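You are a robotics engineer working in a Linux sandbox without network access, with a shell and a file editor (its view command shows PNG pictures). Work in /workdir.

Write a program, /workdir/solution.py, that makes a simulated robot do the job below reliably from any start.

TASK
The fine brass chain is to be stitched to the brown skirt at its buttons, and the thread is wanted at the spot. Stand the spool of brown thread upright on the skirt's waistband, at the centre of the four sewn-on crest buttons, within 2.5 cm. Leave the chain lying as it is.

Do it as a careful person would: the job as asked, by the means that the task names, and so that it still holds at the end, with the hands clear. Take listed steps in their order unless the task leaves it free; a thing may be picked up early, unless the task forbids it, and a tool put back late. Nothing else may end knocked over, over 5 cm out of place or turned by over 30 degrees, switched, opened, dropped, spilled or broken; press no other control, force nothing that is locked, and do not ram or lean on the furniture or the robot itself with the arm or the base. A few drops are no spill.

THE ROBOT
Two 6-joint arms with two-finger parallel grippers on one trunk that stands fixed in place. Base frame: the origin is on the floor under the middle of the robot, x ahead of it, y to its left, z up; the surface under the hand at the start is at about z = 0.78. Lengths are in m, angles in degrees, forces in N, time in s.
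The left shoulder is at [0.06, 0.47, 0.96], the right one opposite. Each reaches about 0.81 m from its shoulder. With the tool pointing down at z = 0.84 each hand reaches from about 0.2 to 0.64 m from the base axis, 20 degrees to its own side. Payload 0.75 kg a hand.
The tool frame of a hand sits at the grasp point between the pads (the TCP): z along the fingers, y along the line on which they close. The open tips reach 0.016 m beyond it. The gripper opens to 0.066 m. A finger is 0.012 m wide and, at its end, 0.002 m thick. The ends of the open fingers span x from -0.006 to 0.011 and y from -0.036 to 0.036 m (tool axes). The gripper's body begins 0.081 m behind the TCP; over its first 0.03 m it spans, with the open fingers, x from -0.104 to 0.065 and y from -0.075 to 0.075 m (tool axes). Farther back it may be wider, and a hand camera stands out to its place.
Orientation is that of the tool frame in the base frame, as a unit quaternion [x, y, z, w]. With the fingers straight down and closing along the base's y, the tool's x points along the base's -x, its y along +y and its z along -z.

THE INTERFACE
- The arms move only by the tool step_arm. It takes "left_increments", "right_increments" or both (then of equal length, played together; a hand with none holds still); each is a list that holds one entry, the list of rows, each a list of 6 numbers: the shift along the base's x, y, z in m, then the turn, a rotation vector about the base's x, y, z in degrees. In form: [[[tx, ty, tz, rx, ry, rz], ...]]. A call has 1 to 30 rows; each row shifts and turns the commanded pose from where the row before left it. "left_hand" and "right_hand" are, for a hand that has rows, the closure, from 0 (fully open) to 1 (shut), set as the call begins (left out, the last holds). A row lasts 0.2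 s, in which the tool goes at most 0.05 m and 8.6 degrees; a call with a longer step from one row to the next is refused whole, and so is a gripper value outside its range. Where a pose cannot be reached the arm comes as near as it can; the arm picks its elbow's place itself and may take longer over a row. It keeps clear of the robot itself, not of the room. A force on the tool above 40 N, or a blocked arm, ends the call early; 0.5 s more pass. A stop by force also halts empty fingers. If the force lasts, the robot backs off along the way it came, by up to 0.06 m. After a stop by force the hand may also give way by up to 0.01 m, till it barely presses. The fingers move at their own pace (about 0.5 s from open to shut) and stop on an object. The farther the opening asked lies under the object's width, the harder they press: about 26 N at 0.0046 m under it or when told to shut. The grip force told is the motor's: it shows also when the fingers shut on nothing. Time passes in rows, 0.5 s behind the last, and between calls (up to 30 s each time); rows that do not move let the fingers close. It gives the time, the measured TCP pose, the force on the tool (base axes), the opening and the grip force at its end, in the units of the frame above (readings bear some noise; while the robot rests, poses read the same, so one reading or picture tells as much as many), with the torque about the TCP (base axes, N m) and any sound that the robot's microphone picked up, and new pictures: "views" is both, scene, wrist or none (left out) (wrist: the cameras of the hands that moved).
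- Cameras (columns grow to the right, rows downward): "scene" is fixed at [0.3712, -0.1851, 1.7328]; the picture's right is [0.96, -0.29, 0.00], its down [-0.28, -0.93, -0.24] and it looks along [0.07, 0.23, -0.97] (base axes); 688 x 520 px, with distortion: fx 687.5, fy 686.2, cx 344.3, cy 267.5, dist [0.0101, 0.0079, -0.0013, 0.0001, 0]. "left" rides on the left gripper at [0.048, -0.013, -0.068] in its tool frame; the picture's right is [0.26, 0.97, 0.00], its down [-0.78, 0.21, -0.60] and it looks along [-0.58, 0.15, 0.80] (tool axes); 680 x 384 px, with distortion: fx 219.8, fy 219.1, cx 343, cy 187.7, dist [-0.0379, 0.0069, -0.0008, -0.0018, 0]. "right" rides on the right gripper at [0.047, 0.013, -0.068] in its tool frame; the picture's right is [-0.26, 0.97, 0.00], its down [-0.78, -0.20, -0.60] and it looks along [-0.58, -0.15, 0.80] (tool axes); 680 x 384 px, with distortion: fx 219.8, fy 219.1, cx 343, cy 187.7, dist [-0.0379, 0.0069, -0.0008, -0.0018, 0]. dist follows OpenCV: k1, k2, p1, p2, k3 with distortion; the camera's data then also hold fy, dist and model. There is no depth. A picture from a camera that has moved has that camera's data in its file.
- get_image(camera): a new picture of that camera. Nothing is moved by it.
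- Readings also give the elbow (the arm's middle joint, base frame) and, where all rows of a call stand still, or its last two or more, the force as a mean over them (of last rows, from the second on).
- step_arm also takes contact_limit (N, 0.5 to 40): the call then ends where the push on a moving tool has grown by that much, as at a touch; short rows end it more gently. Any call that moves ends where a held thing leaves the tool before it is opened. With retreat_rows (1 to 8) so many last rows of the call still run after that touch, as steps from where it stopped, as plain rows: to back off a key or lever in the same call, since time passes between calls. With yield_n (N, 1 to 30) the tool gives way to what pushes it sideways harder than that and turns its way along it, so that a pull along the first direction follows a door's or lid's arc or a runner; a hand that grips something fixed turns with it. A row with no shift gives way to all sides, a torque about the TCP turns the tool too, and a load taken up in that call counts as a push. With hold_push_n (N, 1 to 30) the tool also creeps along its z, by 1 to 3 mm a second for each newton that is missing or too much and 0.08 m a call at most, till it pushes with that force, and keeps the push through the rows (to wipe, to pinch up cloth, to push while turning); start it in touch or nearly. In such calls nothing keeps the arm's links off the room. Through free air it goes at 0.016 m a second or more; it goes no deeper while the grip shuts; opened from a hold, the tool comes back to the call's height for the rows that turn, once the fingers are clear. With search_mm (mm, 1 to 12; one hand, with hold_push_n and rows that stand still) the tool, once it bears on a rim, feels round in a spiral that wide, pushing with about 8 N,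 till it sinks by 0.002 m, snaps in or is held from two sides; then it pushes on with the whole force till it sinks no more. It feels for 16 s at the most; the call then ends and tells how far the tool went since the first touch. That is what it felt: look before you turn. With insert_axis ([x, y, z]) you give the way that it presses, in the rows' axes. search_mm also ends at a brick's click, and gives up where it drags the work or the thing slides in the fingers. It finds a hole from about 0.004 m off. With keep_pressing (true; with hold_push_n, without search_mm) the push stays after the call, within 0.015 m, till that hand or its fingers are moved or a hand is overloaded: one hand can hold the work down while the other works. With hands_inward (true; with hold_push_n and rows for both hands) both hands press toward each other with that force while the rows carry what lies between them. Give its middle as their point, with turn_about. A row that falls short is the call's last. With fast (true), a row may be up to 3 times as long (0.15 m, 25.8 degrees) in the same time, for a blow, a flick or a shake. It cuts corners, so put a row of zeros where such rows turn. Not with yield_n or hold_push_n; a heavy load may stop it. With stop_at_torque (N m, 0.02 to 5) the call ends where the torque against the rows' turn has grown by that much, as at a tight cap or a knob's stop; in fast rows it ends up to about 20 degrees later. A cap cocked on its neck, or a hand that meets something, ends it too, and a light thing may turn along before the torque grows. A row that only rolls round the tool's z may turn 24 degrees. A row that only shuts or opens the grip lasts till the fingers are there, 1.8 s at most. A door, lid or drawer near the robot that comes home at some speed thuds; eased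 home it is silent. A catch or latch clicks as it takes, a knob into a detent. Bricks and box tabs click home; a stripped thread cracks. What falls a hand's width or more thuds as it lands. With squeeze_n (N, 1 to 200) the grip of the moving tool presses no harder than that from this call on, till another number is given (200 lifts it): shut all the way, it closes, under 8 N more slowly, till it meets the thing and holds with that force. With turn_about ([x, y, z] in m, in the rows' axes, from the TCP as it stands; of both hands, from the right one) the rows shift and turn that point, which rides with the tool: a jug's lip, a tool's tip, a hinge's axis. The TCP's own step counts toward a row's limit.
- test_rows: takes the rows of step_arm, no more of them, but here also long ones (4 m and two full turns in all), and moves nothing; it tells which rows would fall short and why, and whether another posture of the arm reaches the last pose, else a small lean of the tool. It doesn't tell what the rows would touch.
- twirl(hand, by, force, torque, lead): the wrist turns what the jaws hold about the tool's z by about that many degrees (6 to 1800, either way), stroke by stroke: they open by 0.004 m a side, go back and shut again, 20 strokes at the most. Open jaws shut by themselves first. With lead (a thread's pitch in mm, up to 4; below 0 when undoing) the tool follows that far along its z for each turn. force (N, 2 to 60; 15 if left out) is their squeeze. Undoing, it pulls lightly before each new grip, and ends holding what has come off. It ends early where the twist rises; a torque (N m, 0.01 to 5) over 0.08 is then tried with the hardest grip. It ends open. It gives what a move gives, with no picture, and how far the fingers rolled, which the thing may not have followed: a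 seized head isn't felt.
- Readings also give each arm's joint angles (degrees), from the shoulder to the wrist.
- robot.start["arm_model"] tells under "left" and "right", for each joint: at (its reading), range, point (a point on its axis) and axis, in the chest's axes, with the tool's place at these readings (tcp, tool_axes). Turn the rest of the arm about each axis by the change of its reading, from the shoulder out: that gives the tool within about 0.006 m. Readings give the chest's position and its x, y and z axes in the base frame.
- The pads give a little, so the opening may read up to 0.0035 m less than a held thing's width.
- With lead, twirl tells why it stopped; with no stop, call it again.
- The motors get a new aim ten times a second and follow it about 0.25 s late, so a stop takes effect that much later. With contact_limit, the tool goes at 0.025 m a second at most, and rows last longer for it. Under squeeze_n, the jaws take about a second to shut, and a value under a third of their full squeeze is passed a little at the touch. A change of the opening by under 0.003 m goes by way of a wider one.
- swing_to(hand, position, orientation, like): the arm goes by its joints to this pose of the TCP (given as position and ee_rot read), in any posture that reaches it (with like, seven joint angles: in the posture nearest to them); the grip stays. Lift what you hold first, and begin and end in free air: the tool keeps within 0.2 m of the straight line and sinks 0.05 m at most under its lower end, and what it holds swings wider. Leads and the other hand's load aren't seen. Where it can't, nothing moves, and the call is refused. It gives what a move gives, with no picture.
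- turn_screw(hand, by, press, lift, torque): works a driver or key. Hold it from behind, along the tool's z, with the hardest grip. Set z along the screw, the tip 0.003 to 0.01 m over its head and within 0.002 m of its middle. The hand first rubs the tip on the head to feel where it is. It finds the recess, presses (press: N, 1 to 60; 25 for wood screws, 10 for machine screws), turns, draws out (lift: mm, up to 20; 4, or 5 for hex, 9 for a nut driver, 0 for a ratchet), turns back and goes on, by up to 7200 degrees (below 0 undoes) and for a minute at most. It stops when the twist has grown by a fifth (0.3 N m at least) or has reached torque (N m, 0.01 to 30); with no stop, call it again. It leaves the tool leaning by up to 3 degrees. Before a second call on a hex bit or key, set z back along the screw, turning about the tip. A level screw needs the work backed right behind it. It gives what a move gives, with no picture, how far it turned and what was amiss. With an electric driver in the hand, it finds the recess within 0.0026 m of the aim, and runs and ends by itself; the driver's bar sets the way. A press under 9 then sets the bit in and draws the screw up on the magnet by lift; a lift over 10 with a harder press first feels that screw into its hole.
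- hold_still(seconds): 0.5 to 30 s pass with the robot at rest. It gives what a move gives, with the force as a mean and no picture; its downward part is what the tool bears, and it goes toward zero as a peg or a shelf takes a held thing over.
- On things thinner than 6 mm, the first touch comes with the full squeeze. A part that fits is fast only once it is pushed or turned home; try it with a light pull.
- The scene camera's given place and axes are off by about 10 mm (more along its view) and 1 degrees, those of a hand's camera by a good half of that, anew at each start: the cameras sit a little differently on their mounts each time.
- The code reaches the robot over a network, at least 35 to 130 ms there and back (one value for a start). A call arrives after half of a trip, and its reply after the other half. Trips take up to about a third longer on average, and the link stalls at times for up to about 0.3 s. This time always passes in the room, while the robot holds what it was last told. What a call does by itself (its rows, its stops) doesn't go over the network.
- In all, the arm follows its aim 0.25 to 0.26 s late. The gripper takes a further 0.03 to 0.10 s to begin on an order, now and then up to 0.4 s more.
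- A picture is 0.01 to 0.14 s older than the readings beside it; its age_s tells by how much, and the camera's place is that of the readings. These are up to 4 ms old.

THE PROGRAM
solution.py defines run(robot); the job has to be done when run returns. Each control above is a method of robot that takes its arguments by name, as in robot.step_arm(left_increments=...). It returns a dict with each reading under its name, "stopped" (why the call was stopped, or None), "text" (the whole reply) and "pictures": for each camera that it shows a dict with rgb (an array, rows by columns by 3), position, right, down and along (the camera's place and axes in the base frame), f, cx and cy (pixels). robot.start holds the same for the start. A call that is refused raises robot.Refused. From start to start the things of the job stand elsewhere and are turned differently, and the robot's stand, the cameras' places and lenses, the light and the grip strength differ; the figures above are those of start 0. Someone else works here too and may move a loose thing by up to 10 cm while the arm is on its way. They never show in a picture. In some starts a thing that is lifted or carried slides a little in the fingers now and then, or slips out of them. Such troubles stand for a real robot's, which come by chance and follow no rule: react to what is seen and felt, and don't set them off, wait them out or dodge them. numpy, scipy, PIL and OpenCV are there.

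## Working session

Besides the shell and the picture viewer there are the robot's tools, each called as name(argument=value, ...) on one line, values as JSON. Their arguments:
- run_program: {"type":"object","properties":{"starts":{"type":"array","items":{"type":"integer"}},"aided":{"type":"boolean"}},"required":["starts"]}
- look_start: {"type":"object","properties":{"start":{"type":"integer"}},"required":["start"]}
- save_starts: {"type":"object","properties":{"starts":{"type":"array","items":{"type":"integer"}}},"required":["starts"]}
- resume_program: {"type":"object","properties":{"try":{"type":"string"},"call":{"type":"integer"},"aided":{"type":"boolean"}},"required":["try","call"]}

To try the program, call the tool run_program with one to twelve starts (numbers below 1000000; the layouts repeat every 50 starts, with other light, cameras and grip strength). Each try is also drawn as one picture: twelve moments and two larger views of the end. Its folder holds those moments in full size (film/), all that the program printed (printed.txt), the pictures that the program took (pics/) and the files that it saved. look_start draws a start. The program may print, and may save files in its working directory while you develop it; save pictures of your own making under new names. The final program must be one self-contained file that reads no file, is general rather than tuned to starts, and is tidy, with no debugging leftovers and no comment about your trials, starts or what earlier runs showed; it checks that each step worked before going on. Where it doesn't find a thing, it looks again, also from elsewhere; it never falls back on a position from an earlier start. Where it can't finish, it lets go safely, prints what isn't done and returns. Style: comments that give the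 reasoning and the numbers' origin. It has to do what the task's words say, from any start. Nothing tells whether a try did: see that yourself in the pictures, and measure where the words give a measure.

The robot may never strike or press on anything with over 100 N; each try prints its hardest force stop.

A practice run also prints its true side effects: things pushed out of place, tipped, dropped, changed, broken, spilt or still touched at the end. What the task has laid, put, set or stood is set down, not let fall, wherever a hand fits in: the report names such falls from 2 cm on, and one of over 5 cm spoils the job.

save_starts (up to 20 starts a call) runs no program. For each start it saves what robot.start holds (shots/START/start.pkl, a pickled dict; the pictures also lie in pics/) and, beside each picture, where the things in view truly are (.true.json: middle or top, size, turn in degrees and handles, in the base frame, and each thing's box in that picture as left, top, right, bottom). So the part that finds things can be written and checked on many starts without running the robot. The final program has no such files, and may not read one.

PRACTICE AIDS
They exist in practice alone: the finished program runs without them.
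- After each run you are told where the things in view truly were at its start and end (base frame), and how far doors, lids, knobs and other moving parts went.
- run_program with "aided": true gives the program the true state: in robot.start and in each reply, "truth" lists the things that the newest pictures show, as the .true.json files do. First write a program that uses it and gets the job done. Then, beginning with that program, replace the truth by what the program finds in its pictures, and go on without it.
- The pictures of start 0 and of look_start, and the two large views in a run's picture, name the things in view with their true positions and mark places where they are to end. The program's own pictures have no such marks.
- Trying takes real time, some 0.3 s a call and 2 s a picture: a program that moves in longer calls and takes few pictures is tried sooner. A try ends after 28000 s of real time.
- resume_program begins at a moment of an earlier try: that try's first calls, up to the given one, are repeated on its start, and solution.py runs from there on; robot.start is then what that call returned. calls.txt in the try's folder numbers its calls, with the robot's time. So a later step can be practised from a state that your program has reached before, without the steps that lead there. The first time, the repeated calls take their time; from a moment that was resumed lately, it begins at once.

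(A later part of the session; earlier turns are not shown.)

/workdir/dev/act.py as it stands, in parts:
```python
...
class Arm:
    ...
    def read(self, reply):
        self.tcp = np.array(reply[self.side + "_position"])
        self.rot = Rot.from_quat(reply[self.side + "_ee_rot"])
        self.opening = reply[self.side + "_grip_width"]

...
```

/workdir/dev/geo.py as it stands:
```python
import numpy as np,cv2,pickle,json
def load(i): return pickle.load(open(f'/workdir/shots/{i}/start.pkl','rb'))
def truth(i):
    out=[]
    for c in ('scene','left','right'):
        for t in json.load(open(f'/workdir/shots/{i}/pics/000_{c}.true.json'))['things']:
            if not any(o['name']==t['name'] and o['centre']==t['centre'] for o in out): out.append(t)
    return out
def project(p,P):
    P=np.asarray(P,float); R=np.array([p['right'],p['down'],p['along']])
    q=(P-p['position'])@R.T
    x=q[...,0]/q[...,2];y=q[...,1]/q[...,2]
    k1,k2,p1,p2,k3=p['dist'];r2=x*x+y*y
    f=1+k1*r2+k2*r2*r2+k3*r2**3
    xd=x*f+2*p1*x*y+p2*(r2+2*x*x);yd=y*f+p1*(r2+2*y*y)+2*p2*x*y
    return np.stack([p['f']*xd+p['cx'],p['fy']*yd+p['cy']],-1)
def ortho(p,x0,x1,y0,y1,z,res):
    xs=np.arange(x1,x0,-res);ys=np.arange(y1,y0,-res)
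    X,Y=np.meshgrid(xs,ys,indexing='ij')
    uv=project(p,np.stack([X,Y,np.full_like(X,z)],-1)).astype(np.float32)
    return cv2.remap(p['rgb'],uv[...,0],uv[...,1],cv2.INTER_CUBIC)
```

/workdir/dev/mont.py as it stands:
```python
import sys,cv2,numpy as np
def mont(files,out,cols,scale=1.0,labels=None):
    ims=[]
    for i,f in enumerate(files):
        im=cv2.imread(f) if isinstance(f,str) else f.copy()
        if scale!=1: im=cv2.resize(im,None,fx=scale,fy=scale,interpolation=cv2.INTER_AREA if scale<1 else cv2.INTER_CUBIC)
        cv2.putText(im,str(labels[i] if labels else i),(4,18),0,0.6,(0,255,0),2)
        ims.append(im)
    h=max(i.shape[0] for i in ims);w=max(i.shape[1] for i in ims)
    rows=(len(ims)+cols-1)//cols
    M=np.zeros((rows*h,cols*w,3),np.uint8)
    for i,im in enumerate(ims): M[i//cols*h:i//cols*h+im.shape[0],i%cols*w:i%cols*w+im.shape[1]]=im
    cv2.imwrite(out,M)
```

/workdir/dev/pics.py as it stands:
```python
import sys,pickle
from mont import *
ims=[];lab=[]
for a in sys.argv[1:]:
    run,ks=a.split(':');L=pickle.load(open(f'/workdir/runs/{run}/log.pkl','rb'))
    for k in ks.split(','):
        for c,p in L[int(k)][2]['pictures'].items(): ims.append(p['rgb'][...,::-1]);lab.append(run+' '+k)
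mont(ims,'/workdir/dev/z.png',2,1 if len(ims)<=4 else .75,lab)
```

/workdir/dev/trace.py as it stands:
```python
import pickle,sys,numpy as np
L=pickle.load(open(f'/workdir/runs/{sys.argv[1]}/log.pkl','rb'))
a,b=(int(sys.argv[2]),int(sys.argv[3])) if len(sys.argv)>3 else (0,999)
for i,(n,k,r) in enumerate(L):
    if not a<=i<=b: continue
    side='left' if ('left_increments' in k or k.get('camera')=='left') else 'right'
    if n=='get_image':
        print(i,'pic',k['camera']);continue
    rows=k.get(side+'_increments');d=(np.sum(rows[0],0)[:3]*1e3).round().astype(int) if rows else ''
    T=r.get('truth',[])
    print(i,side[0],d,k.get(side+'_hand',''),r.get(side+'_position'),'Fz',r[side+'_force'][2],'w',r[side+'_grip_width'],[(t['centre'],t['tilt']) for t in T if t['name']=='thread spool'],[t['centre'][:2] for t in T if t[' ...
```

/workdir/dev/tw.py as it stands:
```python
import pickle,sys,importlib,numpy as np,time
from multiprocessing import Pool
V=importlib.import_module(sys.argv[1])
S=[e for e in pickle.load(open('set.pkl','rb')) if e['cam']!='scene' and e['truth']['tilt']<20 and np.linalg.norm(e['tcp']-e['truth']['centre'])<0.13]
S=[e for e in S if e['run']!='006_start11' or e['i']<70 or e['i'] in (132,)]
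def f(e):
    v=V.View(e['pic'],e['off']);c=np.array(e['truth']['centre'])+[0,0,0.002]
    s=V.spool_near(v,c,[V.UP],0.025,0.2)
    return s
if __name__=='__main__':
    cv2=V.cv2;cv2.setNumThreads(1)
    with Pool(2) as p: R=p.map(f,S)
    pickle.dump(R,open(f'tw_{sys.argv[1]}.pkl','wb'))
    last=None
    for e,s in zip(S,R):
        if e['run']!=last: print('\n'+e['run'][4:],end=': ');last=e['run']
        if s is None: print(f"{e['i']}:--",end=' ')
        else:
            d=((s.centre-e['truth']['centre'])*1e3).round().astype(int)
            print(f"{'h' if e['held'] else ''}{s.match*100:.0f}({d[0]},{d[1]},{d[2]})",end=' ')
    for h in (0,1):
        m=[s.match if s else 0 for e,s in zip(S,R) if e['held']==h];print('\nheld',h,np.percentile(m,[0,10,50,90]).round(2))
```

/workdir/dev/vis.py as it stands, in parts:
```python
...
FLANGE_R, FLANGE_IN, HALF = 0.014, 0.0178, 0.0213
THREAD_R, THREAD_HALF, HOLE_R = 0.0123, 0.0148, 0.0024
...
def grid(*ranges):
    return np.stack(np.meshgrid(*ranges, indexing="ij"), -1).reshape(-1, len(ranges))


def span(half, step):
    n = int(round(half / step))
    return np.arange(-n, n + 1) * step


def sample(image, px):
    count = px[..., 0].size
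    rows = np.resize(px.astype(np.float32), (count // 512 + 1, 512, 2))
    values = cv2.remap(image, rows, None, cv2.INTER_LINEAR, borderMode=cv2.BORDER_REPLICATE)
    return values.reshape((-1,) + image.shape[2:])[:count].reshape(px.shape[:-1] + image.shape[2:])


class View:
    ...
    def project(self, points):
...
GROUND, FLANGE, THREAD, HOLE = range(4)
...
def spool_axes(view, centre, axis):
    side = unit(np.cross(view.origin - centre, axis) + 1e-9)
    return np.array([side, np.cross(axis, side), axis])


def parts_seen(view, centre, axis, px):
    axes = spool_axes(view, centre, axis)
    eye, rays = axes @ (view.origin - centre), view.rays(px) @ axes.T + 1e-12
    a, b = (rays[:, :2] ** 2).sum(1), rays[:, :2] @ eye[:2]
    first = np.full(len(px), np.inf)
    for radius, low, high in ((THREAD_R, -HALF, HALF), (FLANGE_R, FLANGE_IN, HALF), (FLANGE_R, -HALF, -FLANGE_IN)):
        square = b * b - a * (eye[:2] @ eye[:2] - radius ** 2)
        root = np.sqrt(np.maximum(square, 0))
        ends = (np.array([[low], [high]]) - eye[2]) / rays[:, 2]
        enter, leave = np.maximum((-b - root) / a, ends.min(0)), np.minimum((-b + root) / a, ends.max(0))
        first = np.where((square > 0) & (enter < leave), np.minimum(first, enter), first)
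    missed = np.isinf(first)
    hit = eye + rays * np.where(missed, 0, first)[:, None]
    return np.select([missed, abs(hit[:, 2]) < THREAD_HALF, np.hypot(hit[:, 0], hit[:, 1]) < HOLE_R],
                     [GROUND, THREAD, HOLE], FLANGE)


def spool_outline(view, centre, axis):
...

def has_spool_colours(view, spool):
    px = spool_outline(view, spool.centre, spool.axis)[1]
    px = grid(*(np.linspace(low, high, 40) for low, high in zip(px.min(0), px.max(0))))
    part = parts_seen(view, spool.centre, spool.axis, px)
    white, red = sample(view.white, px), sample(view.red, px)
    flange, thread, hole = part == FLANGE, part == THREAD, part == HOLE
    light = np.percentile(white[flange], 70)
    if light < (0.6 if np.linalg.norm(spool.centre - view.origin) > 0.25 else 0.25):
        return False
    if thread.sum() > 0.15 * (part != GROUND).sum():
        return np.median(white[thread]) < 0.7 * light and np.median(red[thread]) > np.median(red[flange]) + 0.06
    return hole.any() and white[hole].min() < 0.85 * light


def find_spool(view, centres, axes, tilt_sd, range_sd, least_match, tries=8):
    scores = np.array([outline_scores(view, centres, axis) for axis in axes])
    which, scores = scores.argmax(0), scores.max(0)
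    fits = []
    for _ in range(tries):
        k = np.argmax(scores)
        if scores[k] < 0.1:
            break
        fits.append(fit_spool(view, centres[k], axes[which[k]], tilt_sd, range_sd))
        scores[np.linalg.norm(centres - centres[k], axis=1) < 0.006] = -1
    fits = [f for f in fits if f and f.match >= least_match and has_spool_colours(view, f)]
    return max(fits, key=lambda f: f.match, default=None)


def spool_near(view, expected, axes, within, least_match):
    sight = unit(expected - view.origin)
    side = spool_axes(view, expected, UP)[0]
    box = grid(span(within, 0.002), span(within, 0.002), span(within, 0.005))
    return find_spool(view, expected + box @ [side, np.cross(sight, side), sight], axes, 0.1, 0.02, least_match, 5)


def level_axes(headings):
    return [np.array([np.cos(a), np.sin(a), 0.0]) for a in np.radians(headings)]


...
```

run_program(starts=[16,17,18,19], aided=true)

```text
start 16: the program ran to its end; ended at 172 s after 81 calls; force stops 0; side effects: thread brown tipped; thread brown was dropped, not set down; thread spool was let fall 6 cm into its place; picture: runs/008_start16/film.png
truly, at the start (base frame, m): thread spool middle [0.329, 0.021, 0.801], turned -11.0 degrees; gathered skirt middle [0.742, -0.155, 0.786], its own corners [[0.598, -0.002, 0.789], [0.614, -0.311, 0.789], [0.997, -0.427, 0.783], [0.99, 0.106, 0.783]], 100% lying open; fine brass chain middle [0.668, -0.088, 0.788]; spare crest button middle [0.515, 0.21, 0.785], turned 40.0 degrees; spare crest button middle [0.53, 0.25, 0.785], turned -70.0 degrees; spare crest button middle [0.585, 0.26, 0.785], turned -150.0 degrees; sewn crest button middle [0.627, -0.205, 0.787], turned -93.0 degrees; white dish middle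 [0.54, 0.41, 0.79], turned -90.0 degrees; sewn crest button middle [0.62, -0.111, 0.786], turned -89.0 degrees; sewn crest button middle [0.661, -0.204, 0.786], turned -97.0 degrees; marking chalk middle [0.723, 0.233, 0.786], turned -70.0 degrees; sewn crest button middle [0.655, -0.109, 0.786], turned -58.0 degrees; chain-nose pliers middle [0.714, -0.036, 0.788], turned -103.0 degrees; chain-nose pliers grip middle [0.735, -0.039, 0.788], turned to 17.0 degrees (shut 17.0, open 0.0); chain-nose pliers grip middle [0.714, -0.271, 0.788], turned to 20.8 degrees (shut 21.0, open 0.0); chain-nose pliers middle [0.73, -0.255, 0.787], turned 135.0 degrees
truly, at the end (base frame, m): thread spool middle [0.404, -0.036, 0.794], turned -13.0 degrees; gathered skirt middle [0.742, -0.155, 0.786], its own corners [[0.598, -0.002, 0.789], [0.614, -0.311, 0.789], [0.997, -0.427, 0.783], [0.99, 0.106, 0.783]], 100% lying open; fine brass chain middle [0.668, -0.088, 0.788]; sewn crest button middle [0.62, -0.111, 0.786], turned -89.0 degrees; sewn crest button middle [0.627, -0.205, 0.787], turned -93.0 degrees; sewn crest button middle [0.655, -0.109, 0.786], turned -58.0 degrees; sewn crest button middle [0.661, -0.204, 0.786], turned -97.0 degrees; spare crest button middle [0.515, 0.21, 0.785], turned 40.0 degrees; spare crest button middle [0.53, 0.25, 0.785], turned -70.0 degrees; white dish middle [0.54, 0.41, 0.79], turned -90.0 degrees; chain-nose pliers middle [0.714, -0.036, 0.788], turned -103.0 degrees; spare crest button middle [0.585, 0.26, 0.785], turned -150.0 degrees; chain-nose pliers grip middle [0.735, -0.039, 0.788], turned to 17.0 degrees (shut 17.0, open 0.0); chain-nose pliers grip middle [0.714, -0.271, 0.788], turned to 20.8 degrees (shut 21.0, open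 0.0); chain-nose pliers middle [0.73, -0.255, 0.787], turned 135.0 degrees; gridded craft mat middle [0.785, -0.15, 0.781], turned -90.0 degrees
truly, parts that move: chain-nose pliers grip turns from 17 (shut) to 0 (open) degrees: 17 at the start, 17 to 17 on the way, 17 at the end; chain-nose pliers grip turns from 21 (shut) to 0 (open) degrees: 20.8 at the start, 20.8 to 20.8 on the way, 20.8 at the end; chain-nose pliers grip turns from 21 (shut) to 0 (open) degrees: 20.8 at the start, 20.8 to 20.8 on the way, 20.8 at the end; chain-nose pliers grip turns from 17 (shut) to 0 (open) degrees: 17 at the start, 17 to 17 on the way, 17 at the end
Looking again, because the spool is no longer where it was seen.
Looking again, because the spool is no longer where it was seen.
Looking again, because the spool is no longer where it was seen.
Looking again, because the spool is no longer where it was seen.
Looking again, because the spool is no longer where it was seen.
Looking again, because the spool is no longer where it was seen.
Looking again, because the spool is no longer where it was seen.
Looking again, because the spool is no longer where it was seen.
Looking again, because the spool is no longer where it was seen.
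Looking again, because the spool is no longer where it was seen.
Not done

start 17: the program ran to its end; ended at 197 s after 83 calls; force stops 0; side effects: thread brown tipped; picture: runs/008_start17/film.png
truly, at the start (base frame, m): thread spool middle [0.343, -0.039, 0.801], turned 53.0 degrees; gathered skirt middle [0.742, -0.105, 0.786], its own corners [[0.598, 0.048, 0.789], [0.614, -0.262, 0.789], [0.997, -0.377, 0.783], [0.99, 0.156, 0.783]], 100% lying open; fine brass chain middle [0.668, -0.038, 0.788]; spare crest button middle [0.515, 0.26, 0.785], turned 40.0 degrees; spare crest button middle [0.53, 0.3, 0.785], turned -70.0 degrees; sewn crest button middle [0.62, -0.061, 0.786], turned -89.0 degrees; spare crest button middle [0.585, 0.31, 0.785], turned -150.0 degrees; sewn crest button middle [0.655, -0.059, 0.786], turned -58.0 degrees; sewn crest button middle [0.627, -0.155, 0.787], turned -93.0 degrees; chain-nose pliers middle [0.714, 0.014, 0.788], turned -103.0 degrees; sewn crest button middle [0.661, -0.154, 0.786], turned -97.0 degrees; chain-nose pliers grip middle [0.735, 0.011, 0.788], turned to 17.0 degrees (shut 17.0, open 0.0); large cog charm middle [0.585, -0.485, 0.783], turned -90.0 degrees
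truly, at the end (base frame, m): thread spool middle [0.255, -0.042, 0.794], turned -1.0 degrees; gathered skirt middle [0.742, -0.105, 0.786], its own corners [[0.598, 0.048, 0.789], [0.614, -0.262, 0.789], [0.997, -0.377, 0.783], [0.99, 0.156, 0.783]], 100% lying open; fine brass chain middle [0.668, -0.038, 0.788]; spare crest button middle [0.515, 0.26, 0.785], turned 40.0 degrees; spare crest button middle [0.53, 0.3, 0.785], turned -70.0 degrees; sewn crest button middle [0.62, -0.061, 0.786], turned -89.0 degrees; sewn crest button middle [0.627, -0.155, 0.787], turned -93.0 degrees; spare crest button middle [0.585, 0.31, 0.785], turned -150.0 degrees; white dish middle [0.54, 0.46, 0.79], turned -90.0 degrees; sewn crest button middle [0.655, -0.059, 0.786], turned -58.0 degrees; sewn crest button middle [0.661, -0.154, 0.786], turned -97.0 degrees
truly, parts that move: chain-nose pliers grip turns from 17 (shut) to 0 (open) degrees: 17 at the start, 17 to 17 on the way, 17 at the end; chain-nose pliers grip turns from 21 (shut) to 0 (open) degrees: 20.8 at the start, 20.8 to 20.8 on the way, 20.8 at the end; chain-nose pliers grip turns from 21 (shut) to 0 (open) degrees: 20.8 at the start, 20.8 to 20.8 on the way, 20.8 at the end; chain-nose pliers grip turns from 17 (shut) to 0 (open) degrees: 17 at the start, 17 to 17 on the way, 17 at the end
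Looking again, because the spool is no longer where it was seen.
Looking again, because the spool is no longer where it was seen.
Looking again, because the spool is no longer where it was seen.
Looking again, because the spool is no longer where it was seen.
Looking again, because the spool is no longer where it was seen.
Looking again, because the spool is no longer where it was seen.
Looking again, because the spool is no longer where it was seen.
Looking again, because the spool is no longer where it was seen.
Looking again, because the spool is no longer where it was seen.
Looking again, because the spool is no longer where it was seen.
Not done

start 18: the program ran to its end; ended at 206 s after 94 calls; force stops 0; side effects: thread brown tipped; thread spool was let fall 4 cm into its place; picture: runs/008_start18/film.png
truly, at the start (base frame, m): thread spool middle [0.323, 0.019, 0.801], turned 29.0 degrees; gathered skirt middle [0.742, -0.105, 0.786], its own corners [[0.598, 0.048, 0.789], [0.614, -0.262, 0.789], [0.997, -0.377, 0.783], [0.99, 0.156, 0.783]], 100% lying open; fine brass chain middle [0.668, -0.038, 0.788]; spare crest button middle [0.515, 0.26, 0.785], turned 40.0 degrees; spare crest button middle [0.53, 0.3, 0.785], turned -70.0 degrees; sewn crest button middle [0.627, -0.155, 0.787], turned -93.0 degrees; sewn crest button middle [0.62, -0.061, 0.786], turned -89.0 degrees; sewn crest button middle [0.661, -0.154, 0.786], turned -97.0 degrees; spare crest button middle [0.585, 0.31, 0.785], turned -150.0 degrees; sewn crest button middle [0.655, -0.059, 0.786], turned -58.0 degrees; chain-nose pliers grip middle [0.714, -0.222, 0.788], turned to 20.8 degrees (shut 21.0, open 0.0); chain-nose pliers middle [0.714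, 0.014, 0.788], turned -103.0 degrees; chain-nose pliers middle [0.73, -0.205, 0.787], turned 135.0 degrees; chain-nose pliers grip middle [0.735, 0.011, 0.788], turned to 17.0 degrees (shut 17.0, open 0.0)
truly, at the end (base frame, m): thread spool middle [0.501, -0.071, 0.797], turned -8.0 degrees; gathered skirt middle [0.742, -0.105, 0.786], its own corners [[0.598, 0.048, 0.789], [0.614, -0.262, 0.789], [0.997, -0.377, 0.783], [0.99, 0.156, 0.783]], 100% lying open; fine brass chain middle [0.668, -0.038, 0.788]; sewn crest button middle [0.627, -0.155, 0.787], turned -93.0 degrees; sewn crest button middle [0.62, -0.061, 0.786], turned -89.0 degrees; sewn crest button middle [0.661, -0.154, 0.786], turned -97.0 degrees; sewn crest button middle [0.655, -0.059, 0.786], turned -58.0 degrees; chain-nose pliers grip middle [0.714, -0.222, 0.788], turned to 20.8 degrees (shut 21.0, open 0.0); chain-nose pliers middle [0.73, -0.205, 0.787], turned 135.0 degrees; chain-nose pliers middle [0.714, 0.014, 0.788], turned -103.0 degrees; chain-nose pliers grip middle [0.735, 0.011, 0.788], turned to 17.0 degrees (shut 17.0, open 0.0); gridded craft mat middle [0.785, -0.1, 0.781], turned -90.0 degrees; spare crest button middle [0.515, 0.26, 0.785], turned 40.0 degrees; spare crest button middle [0.53, 0.3, 0.785], turned -70.0 degrees; spare crest button middle [0.585, 0.31, 0.785], turned -150.0 degrees; white dish middle [0.54, 0.46, 0.79], turned -90.0 degrees
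truly, parts that move: chain-nose pliers grip turns from 21 (shut) to 0 (open) degrees: 20.8 at the start, 20.8 to 20.8 on the way, 20.8 at the end; chain-nose pliers grip turns from 17 (shut) to 0 (open) degrees: 17 at the start, 17 to 17 on the way, 17 at the end; chain-nose pliers grip turns from 21 (shut) to 0 (open) degrees: 20.8 at the start, 20.8 to 20.8 on the way, 20.8 at the end; chain-nose pliers grip turns from 17 (shut) to 0 (open) degrees: 17 at the start, 17 to 17 on the way, 17 at the end
Looking again, because the spool is no longer where it was seen.
Looking again, because the spool is no longer where it was seen.
Looking again, because the spool is no longer where it was seen.
Looking again, because the spool is no longer where it was seen.
Looking again, because the spool is no longer where it was seen.
Looking again, because the spool is no longer where it was seen.
Looking again, because the spool is no longer where it was seen.
Looking again, because the spool is no longer where it was seen.
Looking again, because the spool is no longer where it was seen.
Looking again, because the spool is no longer where it was seen.
Not done

start 19: the program ran to its end; ended at 252 s after 130 calls; force stops 0; side effects: thread brown tipped; picture: runs/008_start19/film.png
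truly, at the start (base frame, m): thread spool middle [0.411, 0.031, 0.801], turned 147.0 degrees; gathered skirt middle [0.742, -0.105, 0.786], its own corners [[0.598, 0.048, 0.789], [0.614, -0.261, 0.789], [0.997, -0.377, 0.783], [0.99, 0.156, 0.783]], 100% lying open; fine brass chain middle [0.668, -0.038, 0.788]; sewn crest button middle [0.627, -0.155, 0.787], turned -93.0 degrees; spare crest button middle [0.515, 0.26, 0.785], turned 40.0 degrees; sewn crest button middle [0.62, -0.061, 0.786], turned -89.0 degrees; sewn crest button middle [0.661, -0.154, 0.786], turned -97.0 degrees; spare crest button middle [0.53, 0.3, 0.785], turned -70.0 degrees; sewn crest button middle [0.655, -0.059, 0.786], turned -58.0 degrees
truly, at the end (base frame, m): thread spool middle [0.488, -0.097, 0.797], turned 17.0 degrees; gathered skirt middle [0.742, -0.105, 0.786], its own corners [[0.598, 0.048, 0.789], [0.614, -0.261, 0.789], [0.997, -0.377, 0.783], [0.99, 0.156, 0.783]], 100% lying open; fine brass chain middle [0.668, -0.038, 0.788]; sewn crest button middle [0.627, -0.155, 0.787], turned -93.0 degrees; sewn crest button middle [0.62, -0.061, 0.786], turned -89.0 degrees; sewn crest button middle [0.661, -0.154, 0.786], turned -97.0 degrees; sewn crest button middle [0.655, -0.059, 0.786], turned -58.0 degrees; chain-nose pliers grip middle [0.714, -0.221, 0.788], turned to 20.8 degrees (shut 21.0, open 0.0); chain-nose pliers middle [0.73, -0.205, 0.787], turned 135.0 degrees; chain-nose pliers middle [0.714, 0.014, 0.788], turned -103.0 degrees; chain-nose pliers grip middle [0.735, 0.011, 0.788], turned to 17.0 degrees (shut 17.0, open 0.0); gridded craft mat middle [0.785, -0.1, 0.781], turned -90.0 degrees; spare crest button middle [0.515, 0.26, 0.785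], turned 40.0 degrees; spare crest button middle [0.53, 0.3, 0.785], turned -70.0 degrees; large cog charm middle [0.585, -0.485, 0.783], turned -90.0 degrees; spare crest button middle [0.585, 0.31, 0.785], turned -150.0 degrees
truly, parts that move: chain-nose pliers grip turns from 21 (shut) to 0 (open) degrees: 20.8 at the start, 20.8 to 20.8 on the way, 20.8 at the end; chain-nose pliers grip turns from 17 (shut) to 0 (open) degrees: 17 at the start, 17 to 17 on the way, 17 at the end; chain-nose pliers grip turns from 21 (shut) to 0 (open) degrees: 20.8 at the start, 20.8 to 20.8 on the way, 20.8 at the end
Looking again, because the spool is no longer where it was seen.
Looking again, because the spool is no longer where it was seen.
Looking again, because the spool is no longer where it was seen.
Looking again, because the spool is no longer where it was seen.
Looking again, because the spool is no longer where it was seen.
Looking again, because the spool is no longer where it was seen.
Looking again, because the spool is no longer where it was seen.
Looking again, because the spool is no longer where it was seen.
Looking again, because the spool is no longer where it was seen.
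Looking again, because the spool is no longer where it was seen.
Not done
```

```bash
cd /workdir/dev; for s in 16 17 18 19; do echo == $s; sed -n '/SCENARIO/,$p' ../runs/008_start$s/notes.txt | sed 's/np.float64//g;s/array//g' | cut -c1-190 | head -$((s==19?28:8)); done
```

```text
== 16
18 SCENARIO READY ([0.404, -0.036, 0.794], 90)
24 table 4181 [None, (([ 0.387, -0.026,  0.796]), ([ 0.22,  0.98, -0.  ]), (0.77))] ([0.404, -0.036, 0.794], 90)
24 survey [ 0.387 -0.026  0.796] [ 0.22  0.98 -0.  ] 0.77 [ 0.624 -0.146  0.788] [0.006 0.    0.   ] 0.2646 ([0.404, -0.036, 0.794], 90)
24 stand up right 77.53683815894018 False ([0.404, -0.036, 0.794], 90)
30 table 3820 [None, (([ 0.387, -0.026,  0.796]), ([ 0.21,  0.98, -0.  ]), (0.8))] ([0.404, -0.036, 0.794], 90)
30 survey [ 0.387 -0.026  0.796] [ 0.21  0.98 -0.  ] 0.8 [ 0.624 -0.146  0.788] [0.006 0.    0.   ] 0.2647 ([0.404, -0.036, 0.794], 90)
30 stand up right 77.58661516250261 False ([0.404, -0.036, 0.794], 90)
36 table 5287 [None, (([ 0.387, -0.026,  0.796]), ([ 0.22,  0.98, -0.  ]), (0.81))] ([0.404, -0.036, 0.794], 90)
== 17
20 SCENARIO READY ([0.473, -0.047, 0.794], 89)
26 table 6161 [None, (([ 0.254, -0.027,  0.794]), ([ 0.01,  1.  , -0.02]), (0.86))] ([0.255, -0.042, 0.794], 90)
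26 survey [ 0.254 -0.027  0.794] [ 0.01  1.   -0.02] 0.86 [ 0.637 -0.098  0.788] [0.006 0.    0.   ] 0.3898 ([0.255, -0.042, 0.794], 90)
26 stand up right 99.18107685803139 False ([0.255, -0.042, 0.794], 90)
32 table 7648 [None, (([ 0.254, -0.027,  0.795]), ([ 0.01,  1.  , -0.02]), (0.87))] ([0.255, -0.042, 0.794], 90)
32 survey [ 0.254 -0.027  0.795] [ 0.01  1.   -0.02] 0.87 [ 0.637 -0.098  0.788] [0.006 0.    0.   ] 0.3893 ([0.255, -0.042, 0.794], 90)
32 stand up right 99.31742578407432 False ([0.255, -0.042, 0.794], 90)
38 table 7304 [None, (([ 0.254, -0.027,  0.795]), ([ 0.02,  1.  , -0.02]), (0.86))] ([0.255, -0.042, 0.794], 90)
== 18
31 SCENARIO READY ([0.501, -0.071, 0.797], 90)
37 table 4686 [None, (([ 0.525, -0.077,  0.796]), ([0.27, 0.96, 0.08]), (0.7))] ([0.501, -0.071, 0.797], 90)
37 survey [ 0.525 -0.077  0.796] [0.27 0.96 0.08] 0.7 [ 0.66  -0.112  0.788] [0.006 0.    0.   ] 0.1395 ([0.501, -0.071, 0.797], 90)
37 stand up right 74.45717218527659 False ([0.501, -0.071, 0.797], 90)
43 table 4990 [None, (([ 0.525, -0.077,  0.797]), ([0.27, 0.96, 0.07]), (0.69))] ([0.501, -0.071, 0.797], 90)
43 survey [ 0.525 -0.077  0.797] [0.27 0.96 0.07] 0.69 [ 0.66  -0.112  0.788] [0.006 0.    0.   ] 0.1396 ([0.501, -0.071, 0.797], 90)
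43 stand up right 74.33094798174923 False ([0.501, -0.071, 0.797], 90)
49 table 6401 [None, (([ 0.525, -0.077,  0.796]), ([0.27, 0.96, 0.08]), (0.67))] ([0.501, -0.071, 0.797], 90)
== 19
20 SCENARIO READY ([0.588, -0.067, 0.798], 90)
26 table 4214 [None, (([ 0.48 , -0.106,  0.796]), ([-0.29,  0.96, -0.07]), (0.8))] ([0.488, -0.097, 0.797], 90)
26 survey [ 0.48  -0.106  0.796] [-0.29  0.96 -0.07] 0.8 [ 0.628 -0.115  0.788] [0.006 0.    0.   ] 0.149 ([0.488, -0.097, 0.797], 90)
26 stand up right 106.68844502864758 False ([0.488, -0.097, 0.797], 90)
29 pick [ 0.497 -0.095  0.796] [-0.24  0.97 -0.01] 0.65 miss [ -0.2 -25.1  76.4] ([0.488, -0.097, 0.797], 90)
37 table 3675 [None, (([ 0.48 , -0.106,  0.796]), ([-0.29,  0.95, -0.07]), (0.8))] ([0.488, -0.097, 0.797], 90)
37 survey [ 0.48  -0.106  0.796] [-0.29  0.95 -0.07] 0.8 [ 0.628 -0.115  0.788] [0.006 0.    0.   ] 0.149 ([0.488, -0.097, 0.797], 90)
37 stand up right 106.83900610687404 False ([0.488, -0.097, 0.797], 90)
40 pick [ 0.497 -0.095  0.796] [-0.24  0.97 -0.  ] 0.66 miss [  1.1 -25.6  73.4] ([0.488, -0.097, 0.797], 90)
48 table 4363 [None, (([ 0.48 , -0.106,  0.796]), ([-0.29,  0.95, -0.07]), (0.79))] ([0.488, -0.097, 0.797], 90)
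48 survey [ 0.48  -0.106  0.796] [-0.29  0.95 -0.07] 0.79 [ 0.628 -0.115  0.788] [0.006 0.    0.   ] 0.149 ([0.488, -0.097, 0.797], 90)
48 stand up right 106.78271879429388 False ([0.488, -0.097, 0.797], 90)
51 pick [ 0.497 -0.095  0.796] [-0.25  0.97 -0.01] 0.65 miss [  2.2 -25.6  72.9] ([0.488, -0.097, 0.797], 90)
59 table 4461 [None, (([ 0.48 , -0.106,  0.796]), ([-0.29,  0.95, -0.07]), (0.8))] ([0.488, -0.097, 0.797], 90)
59 survey [ 0.48  -0.106  0.796] [-0.29  0.95 -0.07] 0.8 [ 0.628 -0.115  0.788] [0.006 0.    0.   ] 0.149 ([0.488, -0.097, 0.797], 90)
59 stand up right 106.82316569976426 False ([0.488, -0.097, 0.797], 90)
62 pick [ 0.497 -0.095  0.796] [-0.24  0.97 -0.01] 0.66 miss [  2.6 -24.8  71.8] ([0.488, -0.097, 0.797], 90)
70 table 4381 [None, (([ 0.48 , -0.106,  0.796]), ([-0.29,  0.96, -0.07]), (0.81))] ([0.488, -0.097, 0.797], 90)
70 survey [ 0.48  -0.106  0.796] [-0.29  0.96 -0.07] 0.81 [ 0.628 -0.115  0.788] [0.006 0.    0.   ] 0.149 ([0.488, -0.097, 0.797], 90)
70 stand up right 106.75633662691108 False ([0.488, -0.097, 0.797], 90)
73 pick [ 0.497 -0.095  0.796] [-0.24  0.97 -0.  ] 0.67 miss [  1.7 -25.1  71.4] ([0.488, -0.097, 0.797], 90)
81 table 4821 [None, (([ 0.48 , -0.106,  0.796]), ([-0.28,  0.96, -0.07]), (0.81))] ([0.488, -0.097, 0.797], 90)
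81 survey [ 0.48  -0.106  0.796] [-0.28  0.96 -0.07] 0.81 [ 0.629 -0.115  0.788] [0.006 0.001 0.   ] 0.1492 ([0.488, -0.097, 0.797], 90)
81 stand up right 106.56046285259512 False ([0.488, -0.097, 0.797], 90)
84 pick [ 0.497 -0.095  0.797] [-0.24  0.97 -0.01] 0.65 miss [  2.5 -23.8  71. ] ([0.488, -0.097, 0.797], 90)
92 table 4807 [None, (([ 0.48 , -0.106,  0.796]), ([-0.29,  0.96, -0.07]), (0.81))] ([0.488, -0.097, 0.797], 90)
92 survey [ 0.48  -0.106  0.796] [-0.29  0.96 -0.07] 0.81 [ 0.628 -0.115  0.788] [0.006 0.    0.   ] 0.149 ([0.488, -0.097, 0.797], 90)
92 stand up right 106.74213968620839 False ([0.488, -0.097, 0.797], 90)
```

```bash
cd /workdir/dev; python pics.py 008_start16:27 008_start17:29 008_start18:40 008_start19:31; python trace.py 008_start16 12 19 | cut -c1-150
```

```text
12 r [0 0 0] 1 [0.331, 0.0213, 0.8096] Fz 4.2 w 0.0224 [([0.331, 0.021, 0.802], 0)] [[0.742, -0.155]] 
13 r [ 0  0 30]  [0.3287, 0.0182, 0.8154] Fz -10.2 w 0.0224 [([0.329, 0.018, 0.807], 2)] [[0.742, -0.155]] 
14 r [ 0  0 24]  [0.3283, 0.0179, 0.8381] Fz -10.1 w 0.0224 [([0.328, 0.017, 0.83], 2)] [[0.742, -0.155]] 
15 r [0 0 0]  [0.3285, 0.0178, 0.8389] Fz -9.5 w 0.0224 [([0.328, 0.017, 0.831], 2)] [[0.742, -0.155]] 
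16 r [ 72 -68 -11]  [0.3971, -0.0446, 0.8332] Fz -8.8 w 0.0228 [([0.397, -0.047, 0.827], 3)] [[0.742, -0.155]] 
17 r [0 0 4]  [0.4019, -0.0456, 0.8547] Fz 0.4 w 0.0218 [([0.401, -0.052, 0.851], 35)] [[0.742, -0.155]] 
18 r [0 0 0] 0.0 [0.4019, -0.0457, 0.8546] Fz -0.3 w 0.0656 [([0.404, -0.036, 0.794], 90)] [[0.742, -0.155]] 
19 r [ 0  0 45]  [0.4006, -0.0483, 0.8763] Fz -8.5 w 0.0656 [([0.404, -0.036, 0.794], 90)] [[0.742, -0.155]] 
```

View /workdir/dev/z.png

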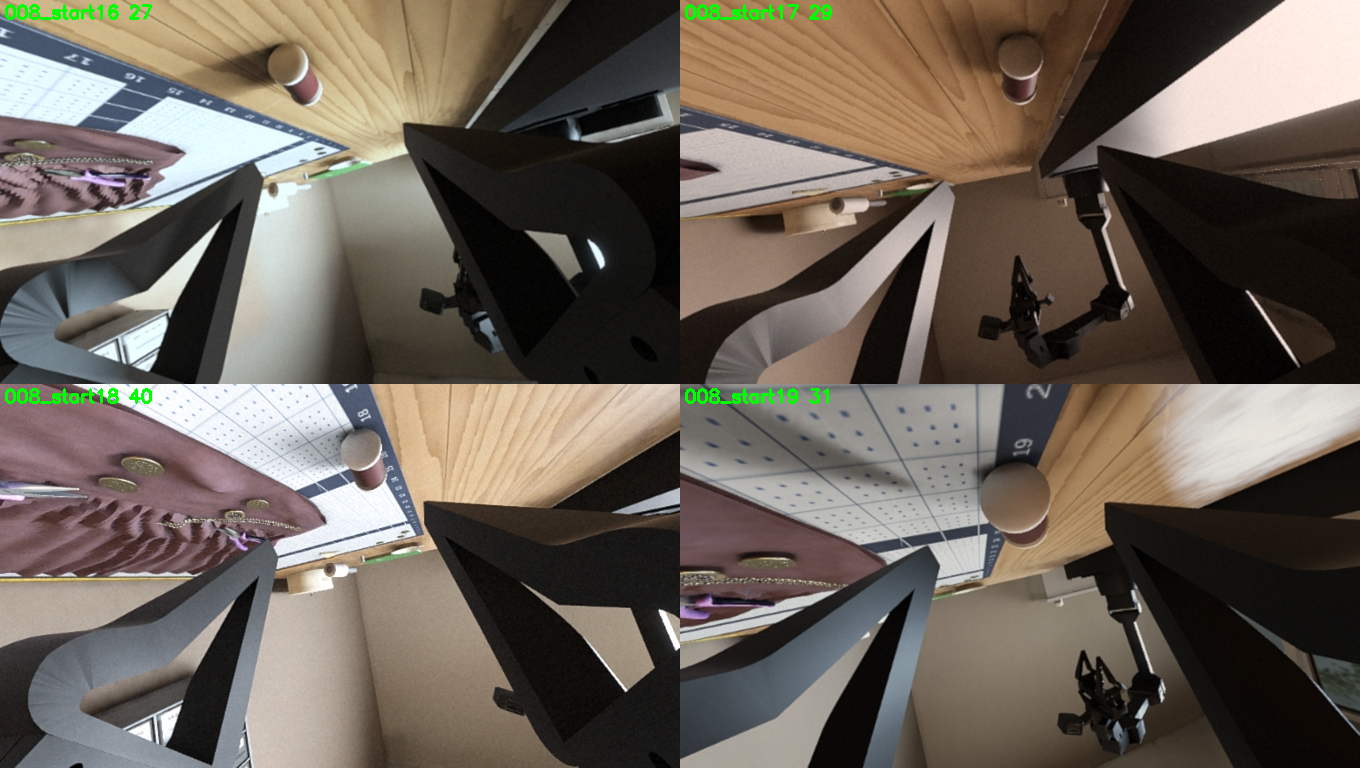

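```bash
cd /workdir/dev; python - <<'E'
import geo,numpy as np,pickle
s=geo.load(0)
for side in ('right','left'):
    m=s['arm_model'][side];print(side);print(m)
print(s['text'][:600] if 'text' in s else s.keys())
L=pickle.load(open('/workdir/runs/008_start19/log.pkl','rb'))
for i in (28,29,31): print(L[i][2]['right_joint angles'] if 'right_joint angles' in L[i][2] else L[i][2].keys())
E
```

```text
right
{'at': [52.67, 21.22, 0.0, 77.41, 0.1, 82.08, 52.56], 'range': [[-175.0, 175.0], [-104.0, 70.0], [0.0, 0.0], [2.0, 178.0], [-175.0, 175.0], [-105.0, 126.0], [-175.0, 175.0]], 'point': [[0.06, -0.47, -0.0481], [0.06, -0.47, 0.0], [0.06, -0.47, 0.0], [0.1595, -0.3395, 0.2581], [0.2794, -0.1823, 0.2281], [0.3394, -0.1037, 0.2131], [0.3384, -0.1046, 0.1084]], 'axis': [[0.0, 0.0, 1.0], [-0.7952, 0.6064, 0.0], [0.0, 0.0, 0.0], [-0.7952, 0.6064, 0.0], [0.5995, 0.7862, -0.1499], [-0.795, 0.6066, 0.0017], [-0.0088, -0.0087, -0.9999]], 'slides': [False, False, False, False, False, False, False], 'tcp': [0.3377, -0.1054, 0.0134], 'tool_axes': [[-1.0, -0.0008, 0.008], [-0.0009, 1.0, -0.0087], [-0.008, -0.0087, -0.9999]]}
left
{'at': [51.3, 13.91, 0.0, 71.81, -0.04, 95.0, 51.18], 'range': [[-175.0, 175.0], [-104.0, 70.0], [0.0, 0.0], [2.0, 178.0], [-175.0, 175.0], [-105.0, 126.0], [-175.0, 175.0]], 'point': [[0.06, 0.47, -0.048], [0.06, 0.47, 0.0], [0.06, 0.47, 0.0], [0.1412, 0.3686, 0.2769], [0.2659, 0.2129, 0.2918], [0.3283, 0.1351, 0.2993], [0.3275, 0.1362, 0.1946]], 'axis': [[0.0, 0.0, -1.0], [0.7805, 0.6252, 0.0], [0.0, 0.0, 0.0], [0.7805, 0.6252, 0.0], [-0.6235, 0.7783, -0.0747], [0.7804, 0.6253, 0.0008], [0.0072, -0.0102, 0.9999]], 'slides': [False, False, False, False, False, False, False], 'tcp': [0.3269, 0.1371, 0.0996], 'tool_axes': [[-1.0, 0.0013, 0.0064], [0.0013, 0.9999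, 0.0102], [-0.0064, 0.0102, -0.9999]]}
clock: 0.0
left_position: [0.3268, 0.1371, 1.0597]
left_ee_rot: [0.001, 1.0, 0.005, -0.003]
left_force: [-0.3, 0.3, -0.1]
left_moment: [0.05, 0.01, 0.01]
left_grip_width: 0.066
left_finger_force: 0.1
left_joint angles: [51.3, 13.9, 0.0, 71.8, 0.0, 95.0, 51.2]
left_elbow: [0.141, 0.3691, 1.2371]
right_position: [0.3377, -0.1055, 0.9734]
right_ee_rot: [0.0, 1.0, -0.004, -0.004]
right_force: [0.9, 0.4, -0.8]
right_moment: [0.01, -0.07, 0.0]
right_grip_width: 0.066
right_finger_force: 0.1
right_joint angles: [52.7, 21.2, 0.0, 77.4, 0.1, 82.1, 52.6]
right_elbow: [0.1591, -0.34, 1.2183]
chest positi
[15.5, 41.5, 0.0, 75.4, 52.4, 75.5, -111.6]
[15.5, 41.6, 0.0, 75.5, 52.4, 75.4, -111.6]
[21.6, 51.4, 0.0, 67.6, 54.6, 70.1, -109.5]
```

```bash
cd /workdir/dev; python - <<'E'
s=open('vis.py').read()
s=s.replace('''    return np.select([missed, abs(hit[:, 2]) < THREAD_HALF, np.hypot(hit[:, 0], hit[:, 1]) < HOLE_R],
                     [GROUND, THREAD, HOLE], FLANGE)''','''    hole = (np.hypot(hit[:, 0], hit[:, 1]) < HOLE_R) & (hit[:, 2] * axis[2] > 0.9 * HALF)
    return np.select([missed, abs(hit[:, 2]) < THREAD_HALF, hole], [GROUND, THREAD, HOLE], FLANGE)''')
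old=s[s.index("def has_spool_colours"):s.index("def find_spool")]
new='''def shows_hole(view, spool):
    axes = spool_axes(view, spool.centre, spool.axis)
    end = spool.centre + HALF * spool.axis * np.sign(spool.axis @ (view.origin - spool.centre))
    disc = grid(span(0.01, 0.001), span(0.01, 0.001))
    white, radius = sample(view.white, view.project(end + disc @ axes[:2])), np.linalg.norm(disc, axis=1)
    return white[radius < 0.004].min() < 0.85 * np.median(white[(radius > 0.005) & (radius < 0.01)])


def has_spool_colours(view, spool):
    px = spool_outline(view, spool.centre, spool.axis)[1]
    px = grid(*(np.linspace(low, high, 40) for low, high in zip(px.min(0), px.max(0))))
    part = parts_seen(view, spool.centre, spool.axis, px)
    white, red = sample(view.white, px), sample(view.red, px)
    flange, thread = part == FLANGE, part == THREAD
    light, close = np.percentile(white[flange], 70), np.linalg.norm(spool.centre - view.origin) < 0.25
    if light < (0.25 if close else 0.6):
        return False
    if thread.sum() > 0.15 * (part != GROUND).sum():
        return np.median(white[thread]) < 0.8 * light and np.median(red[thread]) > np.median(red[flange]) + 0.06
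    return close or shows_hole(view, spool)


'''
s=s.replace(old,new);open('vis.py','w').write(s)
E
cat > tl.py <<'E'
import pickle,sys,numpy as np,re,vis as V
from scipy.spatial.transform import Rotation as Rot
from mont import *
ims=[];lab=[]
for a in sys.argv[1:]:
    run,ks=a.split(':');d=f'/workdir/runs/{run}';L=pickle.load(open(d+'/log.pkl','rb'));off={}
    for l in open(d+'/notes.txt'):
        m=re.match(r'\d+ calib (\w+) \[(.*?)\]',l)
        if m: off[m[1]]=np.array(m[2].split(),float)
    for k in map(int,ks.split(',')):
        r=L[k][2];(c,p),=r['pictures'].items();t=[t for t in r['truth'] if t['name']=='thread spool'][0]
        v=V.View(p,Rot.from_quat(r[c+'_ee_rot']).apply(off[c]))
        axes=V.level_axes([t['yaw']+90]) if t['tilt']>60 else [V.UP]
        s=V.spool_near(v,np.array(t['centre']),axes,0.025,0.2)
        im=np.ascontiguousarray(p['rgb'][...,::-1])
        if s:
            print(run,k,t['centre'],t['yaw'],'err',((s.centre-t['centre'])*1e3).round(),s.axis.round(2),round(s.match,2),'hole',V.shows_hole(v,s))
            for q in V.spool_outline(v,s.centre,s.axis)[1]: im[int(round(q[1])),int(round(q[0]))]=(0,255,0)
        else: print(run,k,None)
        ims.append(im);lab.append(run+' '+str(k))
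mont(ims,'/workdir/dev/z.png',2,1 if len(ims)<=4 else .75,lab)
E
export OMP_NUM_THREADS=1; python tl.py 008_start16:27,33 008_start17:29,35 008_start18:40,46 008_start19:29,31,42; python tw.py vis | tail -3
```

```text
008_start16 27 None
008_start16 33 None
008_start17 29 [0.255, -0.042, 0.794] -1.0 err [-6. -2. -9.] [ 0.06  1.   -0.06] 0.61 hole False
008_start17 35 None
008_start18 40 [0.501, -0.071, 0.797] -8.0 err [ 4. -3.  9.] [0.14 0.99 0.08] 0.61 hole False
008_start18 46 [0.501, -0.071, 0.797] -8.0 err [ 4. -3.  9.] [0.13 0.99 0.08] 0.62 hole False
008_start19 29 [0.488, -0.097, 0.797] 17.0 err [ 9.  2. -1.] [-0.25  0.97 -0.  ] 0.75 hole False
008_start19 31 [0.488, -0.097, 0.797] 17.0 err [ 6.  1. -0.] [-0.26  0.96 -0.  ] 0.71 hole False
008_start19 42 [0.488, -0.097, 0.797] 17.0 err [ 6.  1. -0.] [-0.25  0.97  0.  ] 0.74 hole False
held 0 [0.   0.71 0.81 0.87]

held 1 [0.49 0.55 0.61 0.68]
```

```bash
cd /workdir/dev; cat > dbg.py <<'E'
import pickle,sys,numpy as np,re,vis as V,cv2
from scipy.spatial.transform import Rotation as Rot
from mont import *
ims=[];lab=[]
for a in sys.argv[1:]:
    run,ks=a.split(':');d=f'/workdir/runs/{run}';L=pickle.load(open(d+'/log.pkl','rb'));off={}
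    for l in open(d+'/notes.txt'):
        m=re.match(r'\d+ calib (\w+) \[(.*?)\]',l)
        if m: off[m[1]]=np.array(m[2].split(),float)
    for k in map(int,ks.split(',')):
        r=L[k][2];(c,p),=r['pictures'].items();t=[t for t in r['truth'] if t['name']=='thread spool'][0]
        v=V.View(p,Rot.from_quat(r[c+'_ee_rot']).apply(off[c]))
        axes=V.level_axes([t['yaw']+90]) if t['tilt']>60 else [V.UP]
        fits=[];real=V.has_spool_colours
        def spy(view,f):
            ok=real(view,f);fits.append((f,ok));return ok
        V.has_spool_colours=spy
        V.spool_near(v,np.array(t['centre']),axes,0.025,0.0);V.has_spool_colours=real
        for f,ok in fits: print(run,k,((f.centre-t['centre'])*1e3).round(),f.axis.round(2),round(f.match,2),ok)
        f=max(fits,key=lambda f:f[0].match)[0]
        px=V.spool_outline(v,f.centre,f.axis)[1];c0=(px.mean(0)-60).astype(int).clip(0)
        im=cv2.resize(np.ascontiguousarray(p['rgb'][c0[1]:c0[1]+120,c0[0]:c0[0]+120,::-1]),None,fx=4,fy=4,interpolation=cv2.INTER_CUBIC)
        for q in px: cv2.circle(im,tuple(((q-c0+.5)*4).astype(int).tolist()),1,(0,255,0),-1)
        ims.append(im);lab.append(run+' '+str(k))
        g=V.grid(*(np.linspace(low, high, 40) for low, high in zip(px.min(0), px.max(0))));part=V.parts_seen(v,f.centre,f.axis,g)
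        for n,q in (('flange',1),('thread',2)):
            if (part==q).any(): print('   ',n,(part==q).sum(),np.percentile(V.sample(v.white,g)[part==q],[50,70]).round(2),np.median(V.sample(v.red,g)[part==q]).round(2))
mont(ims,'/workdir/dev/z.png',3,1,lab)
E
export OMP_NUM_THREADS=1; python dbg.py 008_start16:27 008_start17:35 008_start18:40
```

```text
008_start16 27 [ 2. -3. -3.] [ 0.21  0.98 -0.03] 0.75 False
008_start16 27 [ 2. -3. -3.] [ 0.21  0.98 -0.03] 0.76 False
008_start16 27 [ 2. -3. -2.] [ 0.21  0.98 -0.03] 0.75 False
008_start16 27 [ 2. -2. -3.] [ 0.21  0.98 -0.03] 0.75 False
008_start16 27 [ 2. -2. -3.] [ 0.21  0.98 -0.03] 0.76 False
    flange 683 [0.58 0.67] 0.18
    thread 271 [0.61 0.65] 0.35
008_start17 35 [-6. -5. -5.] [0.05 1.   0.01] 0.66 False
008_start17 35 [-6. -5. -5.] [0.05 1.   0.01] 0.66 False
008_start17 35 [-6. -5. -5.] [0.05 1.   0.01] 0.66 False
008_start17 35 [-6. -5. -5.] [0.05 1.   0.01] 0.66 False
008_start17 35 [-6. -5. -6.] [0.05 1.   0.  ] 0.66 False
    flange 843 [0.46 0.5 ] 0.29
    thread 326 [0.41 0.48] 0.41
008_start18 40 [ 4. -3.  9.] [0.14 0.99 0.08] 0.61 True
008_start18 40 [5. 2. 4.] [ 0.15  0.99 -0.01] 0.57 True
008_start18 40 [ 4. -3.  9.] [0.14 0.99 0.08] 0.6 True
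008_start18 40 [ 4. -3.  9.] [0.14 0.99 0.08] 0.61 True
008_start18 40 [ 3. -3.  9.] [0.14 0.99 0.08] 0.59 True
    flange 766 [0.72 0.75] 0.06
    thread 300 [0.58 0.7 ] 0.24
```

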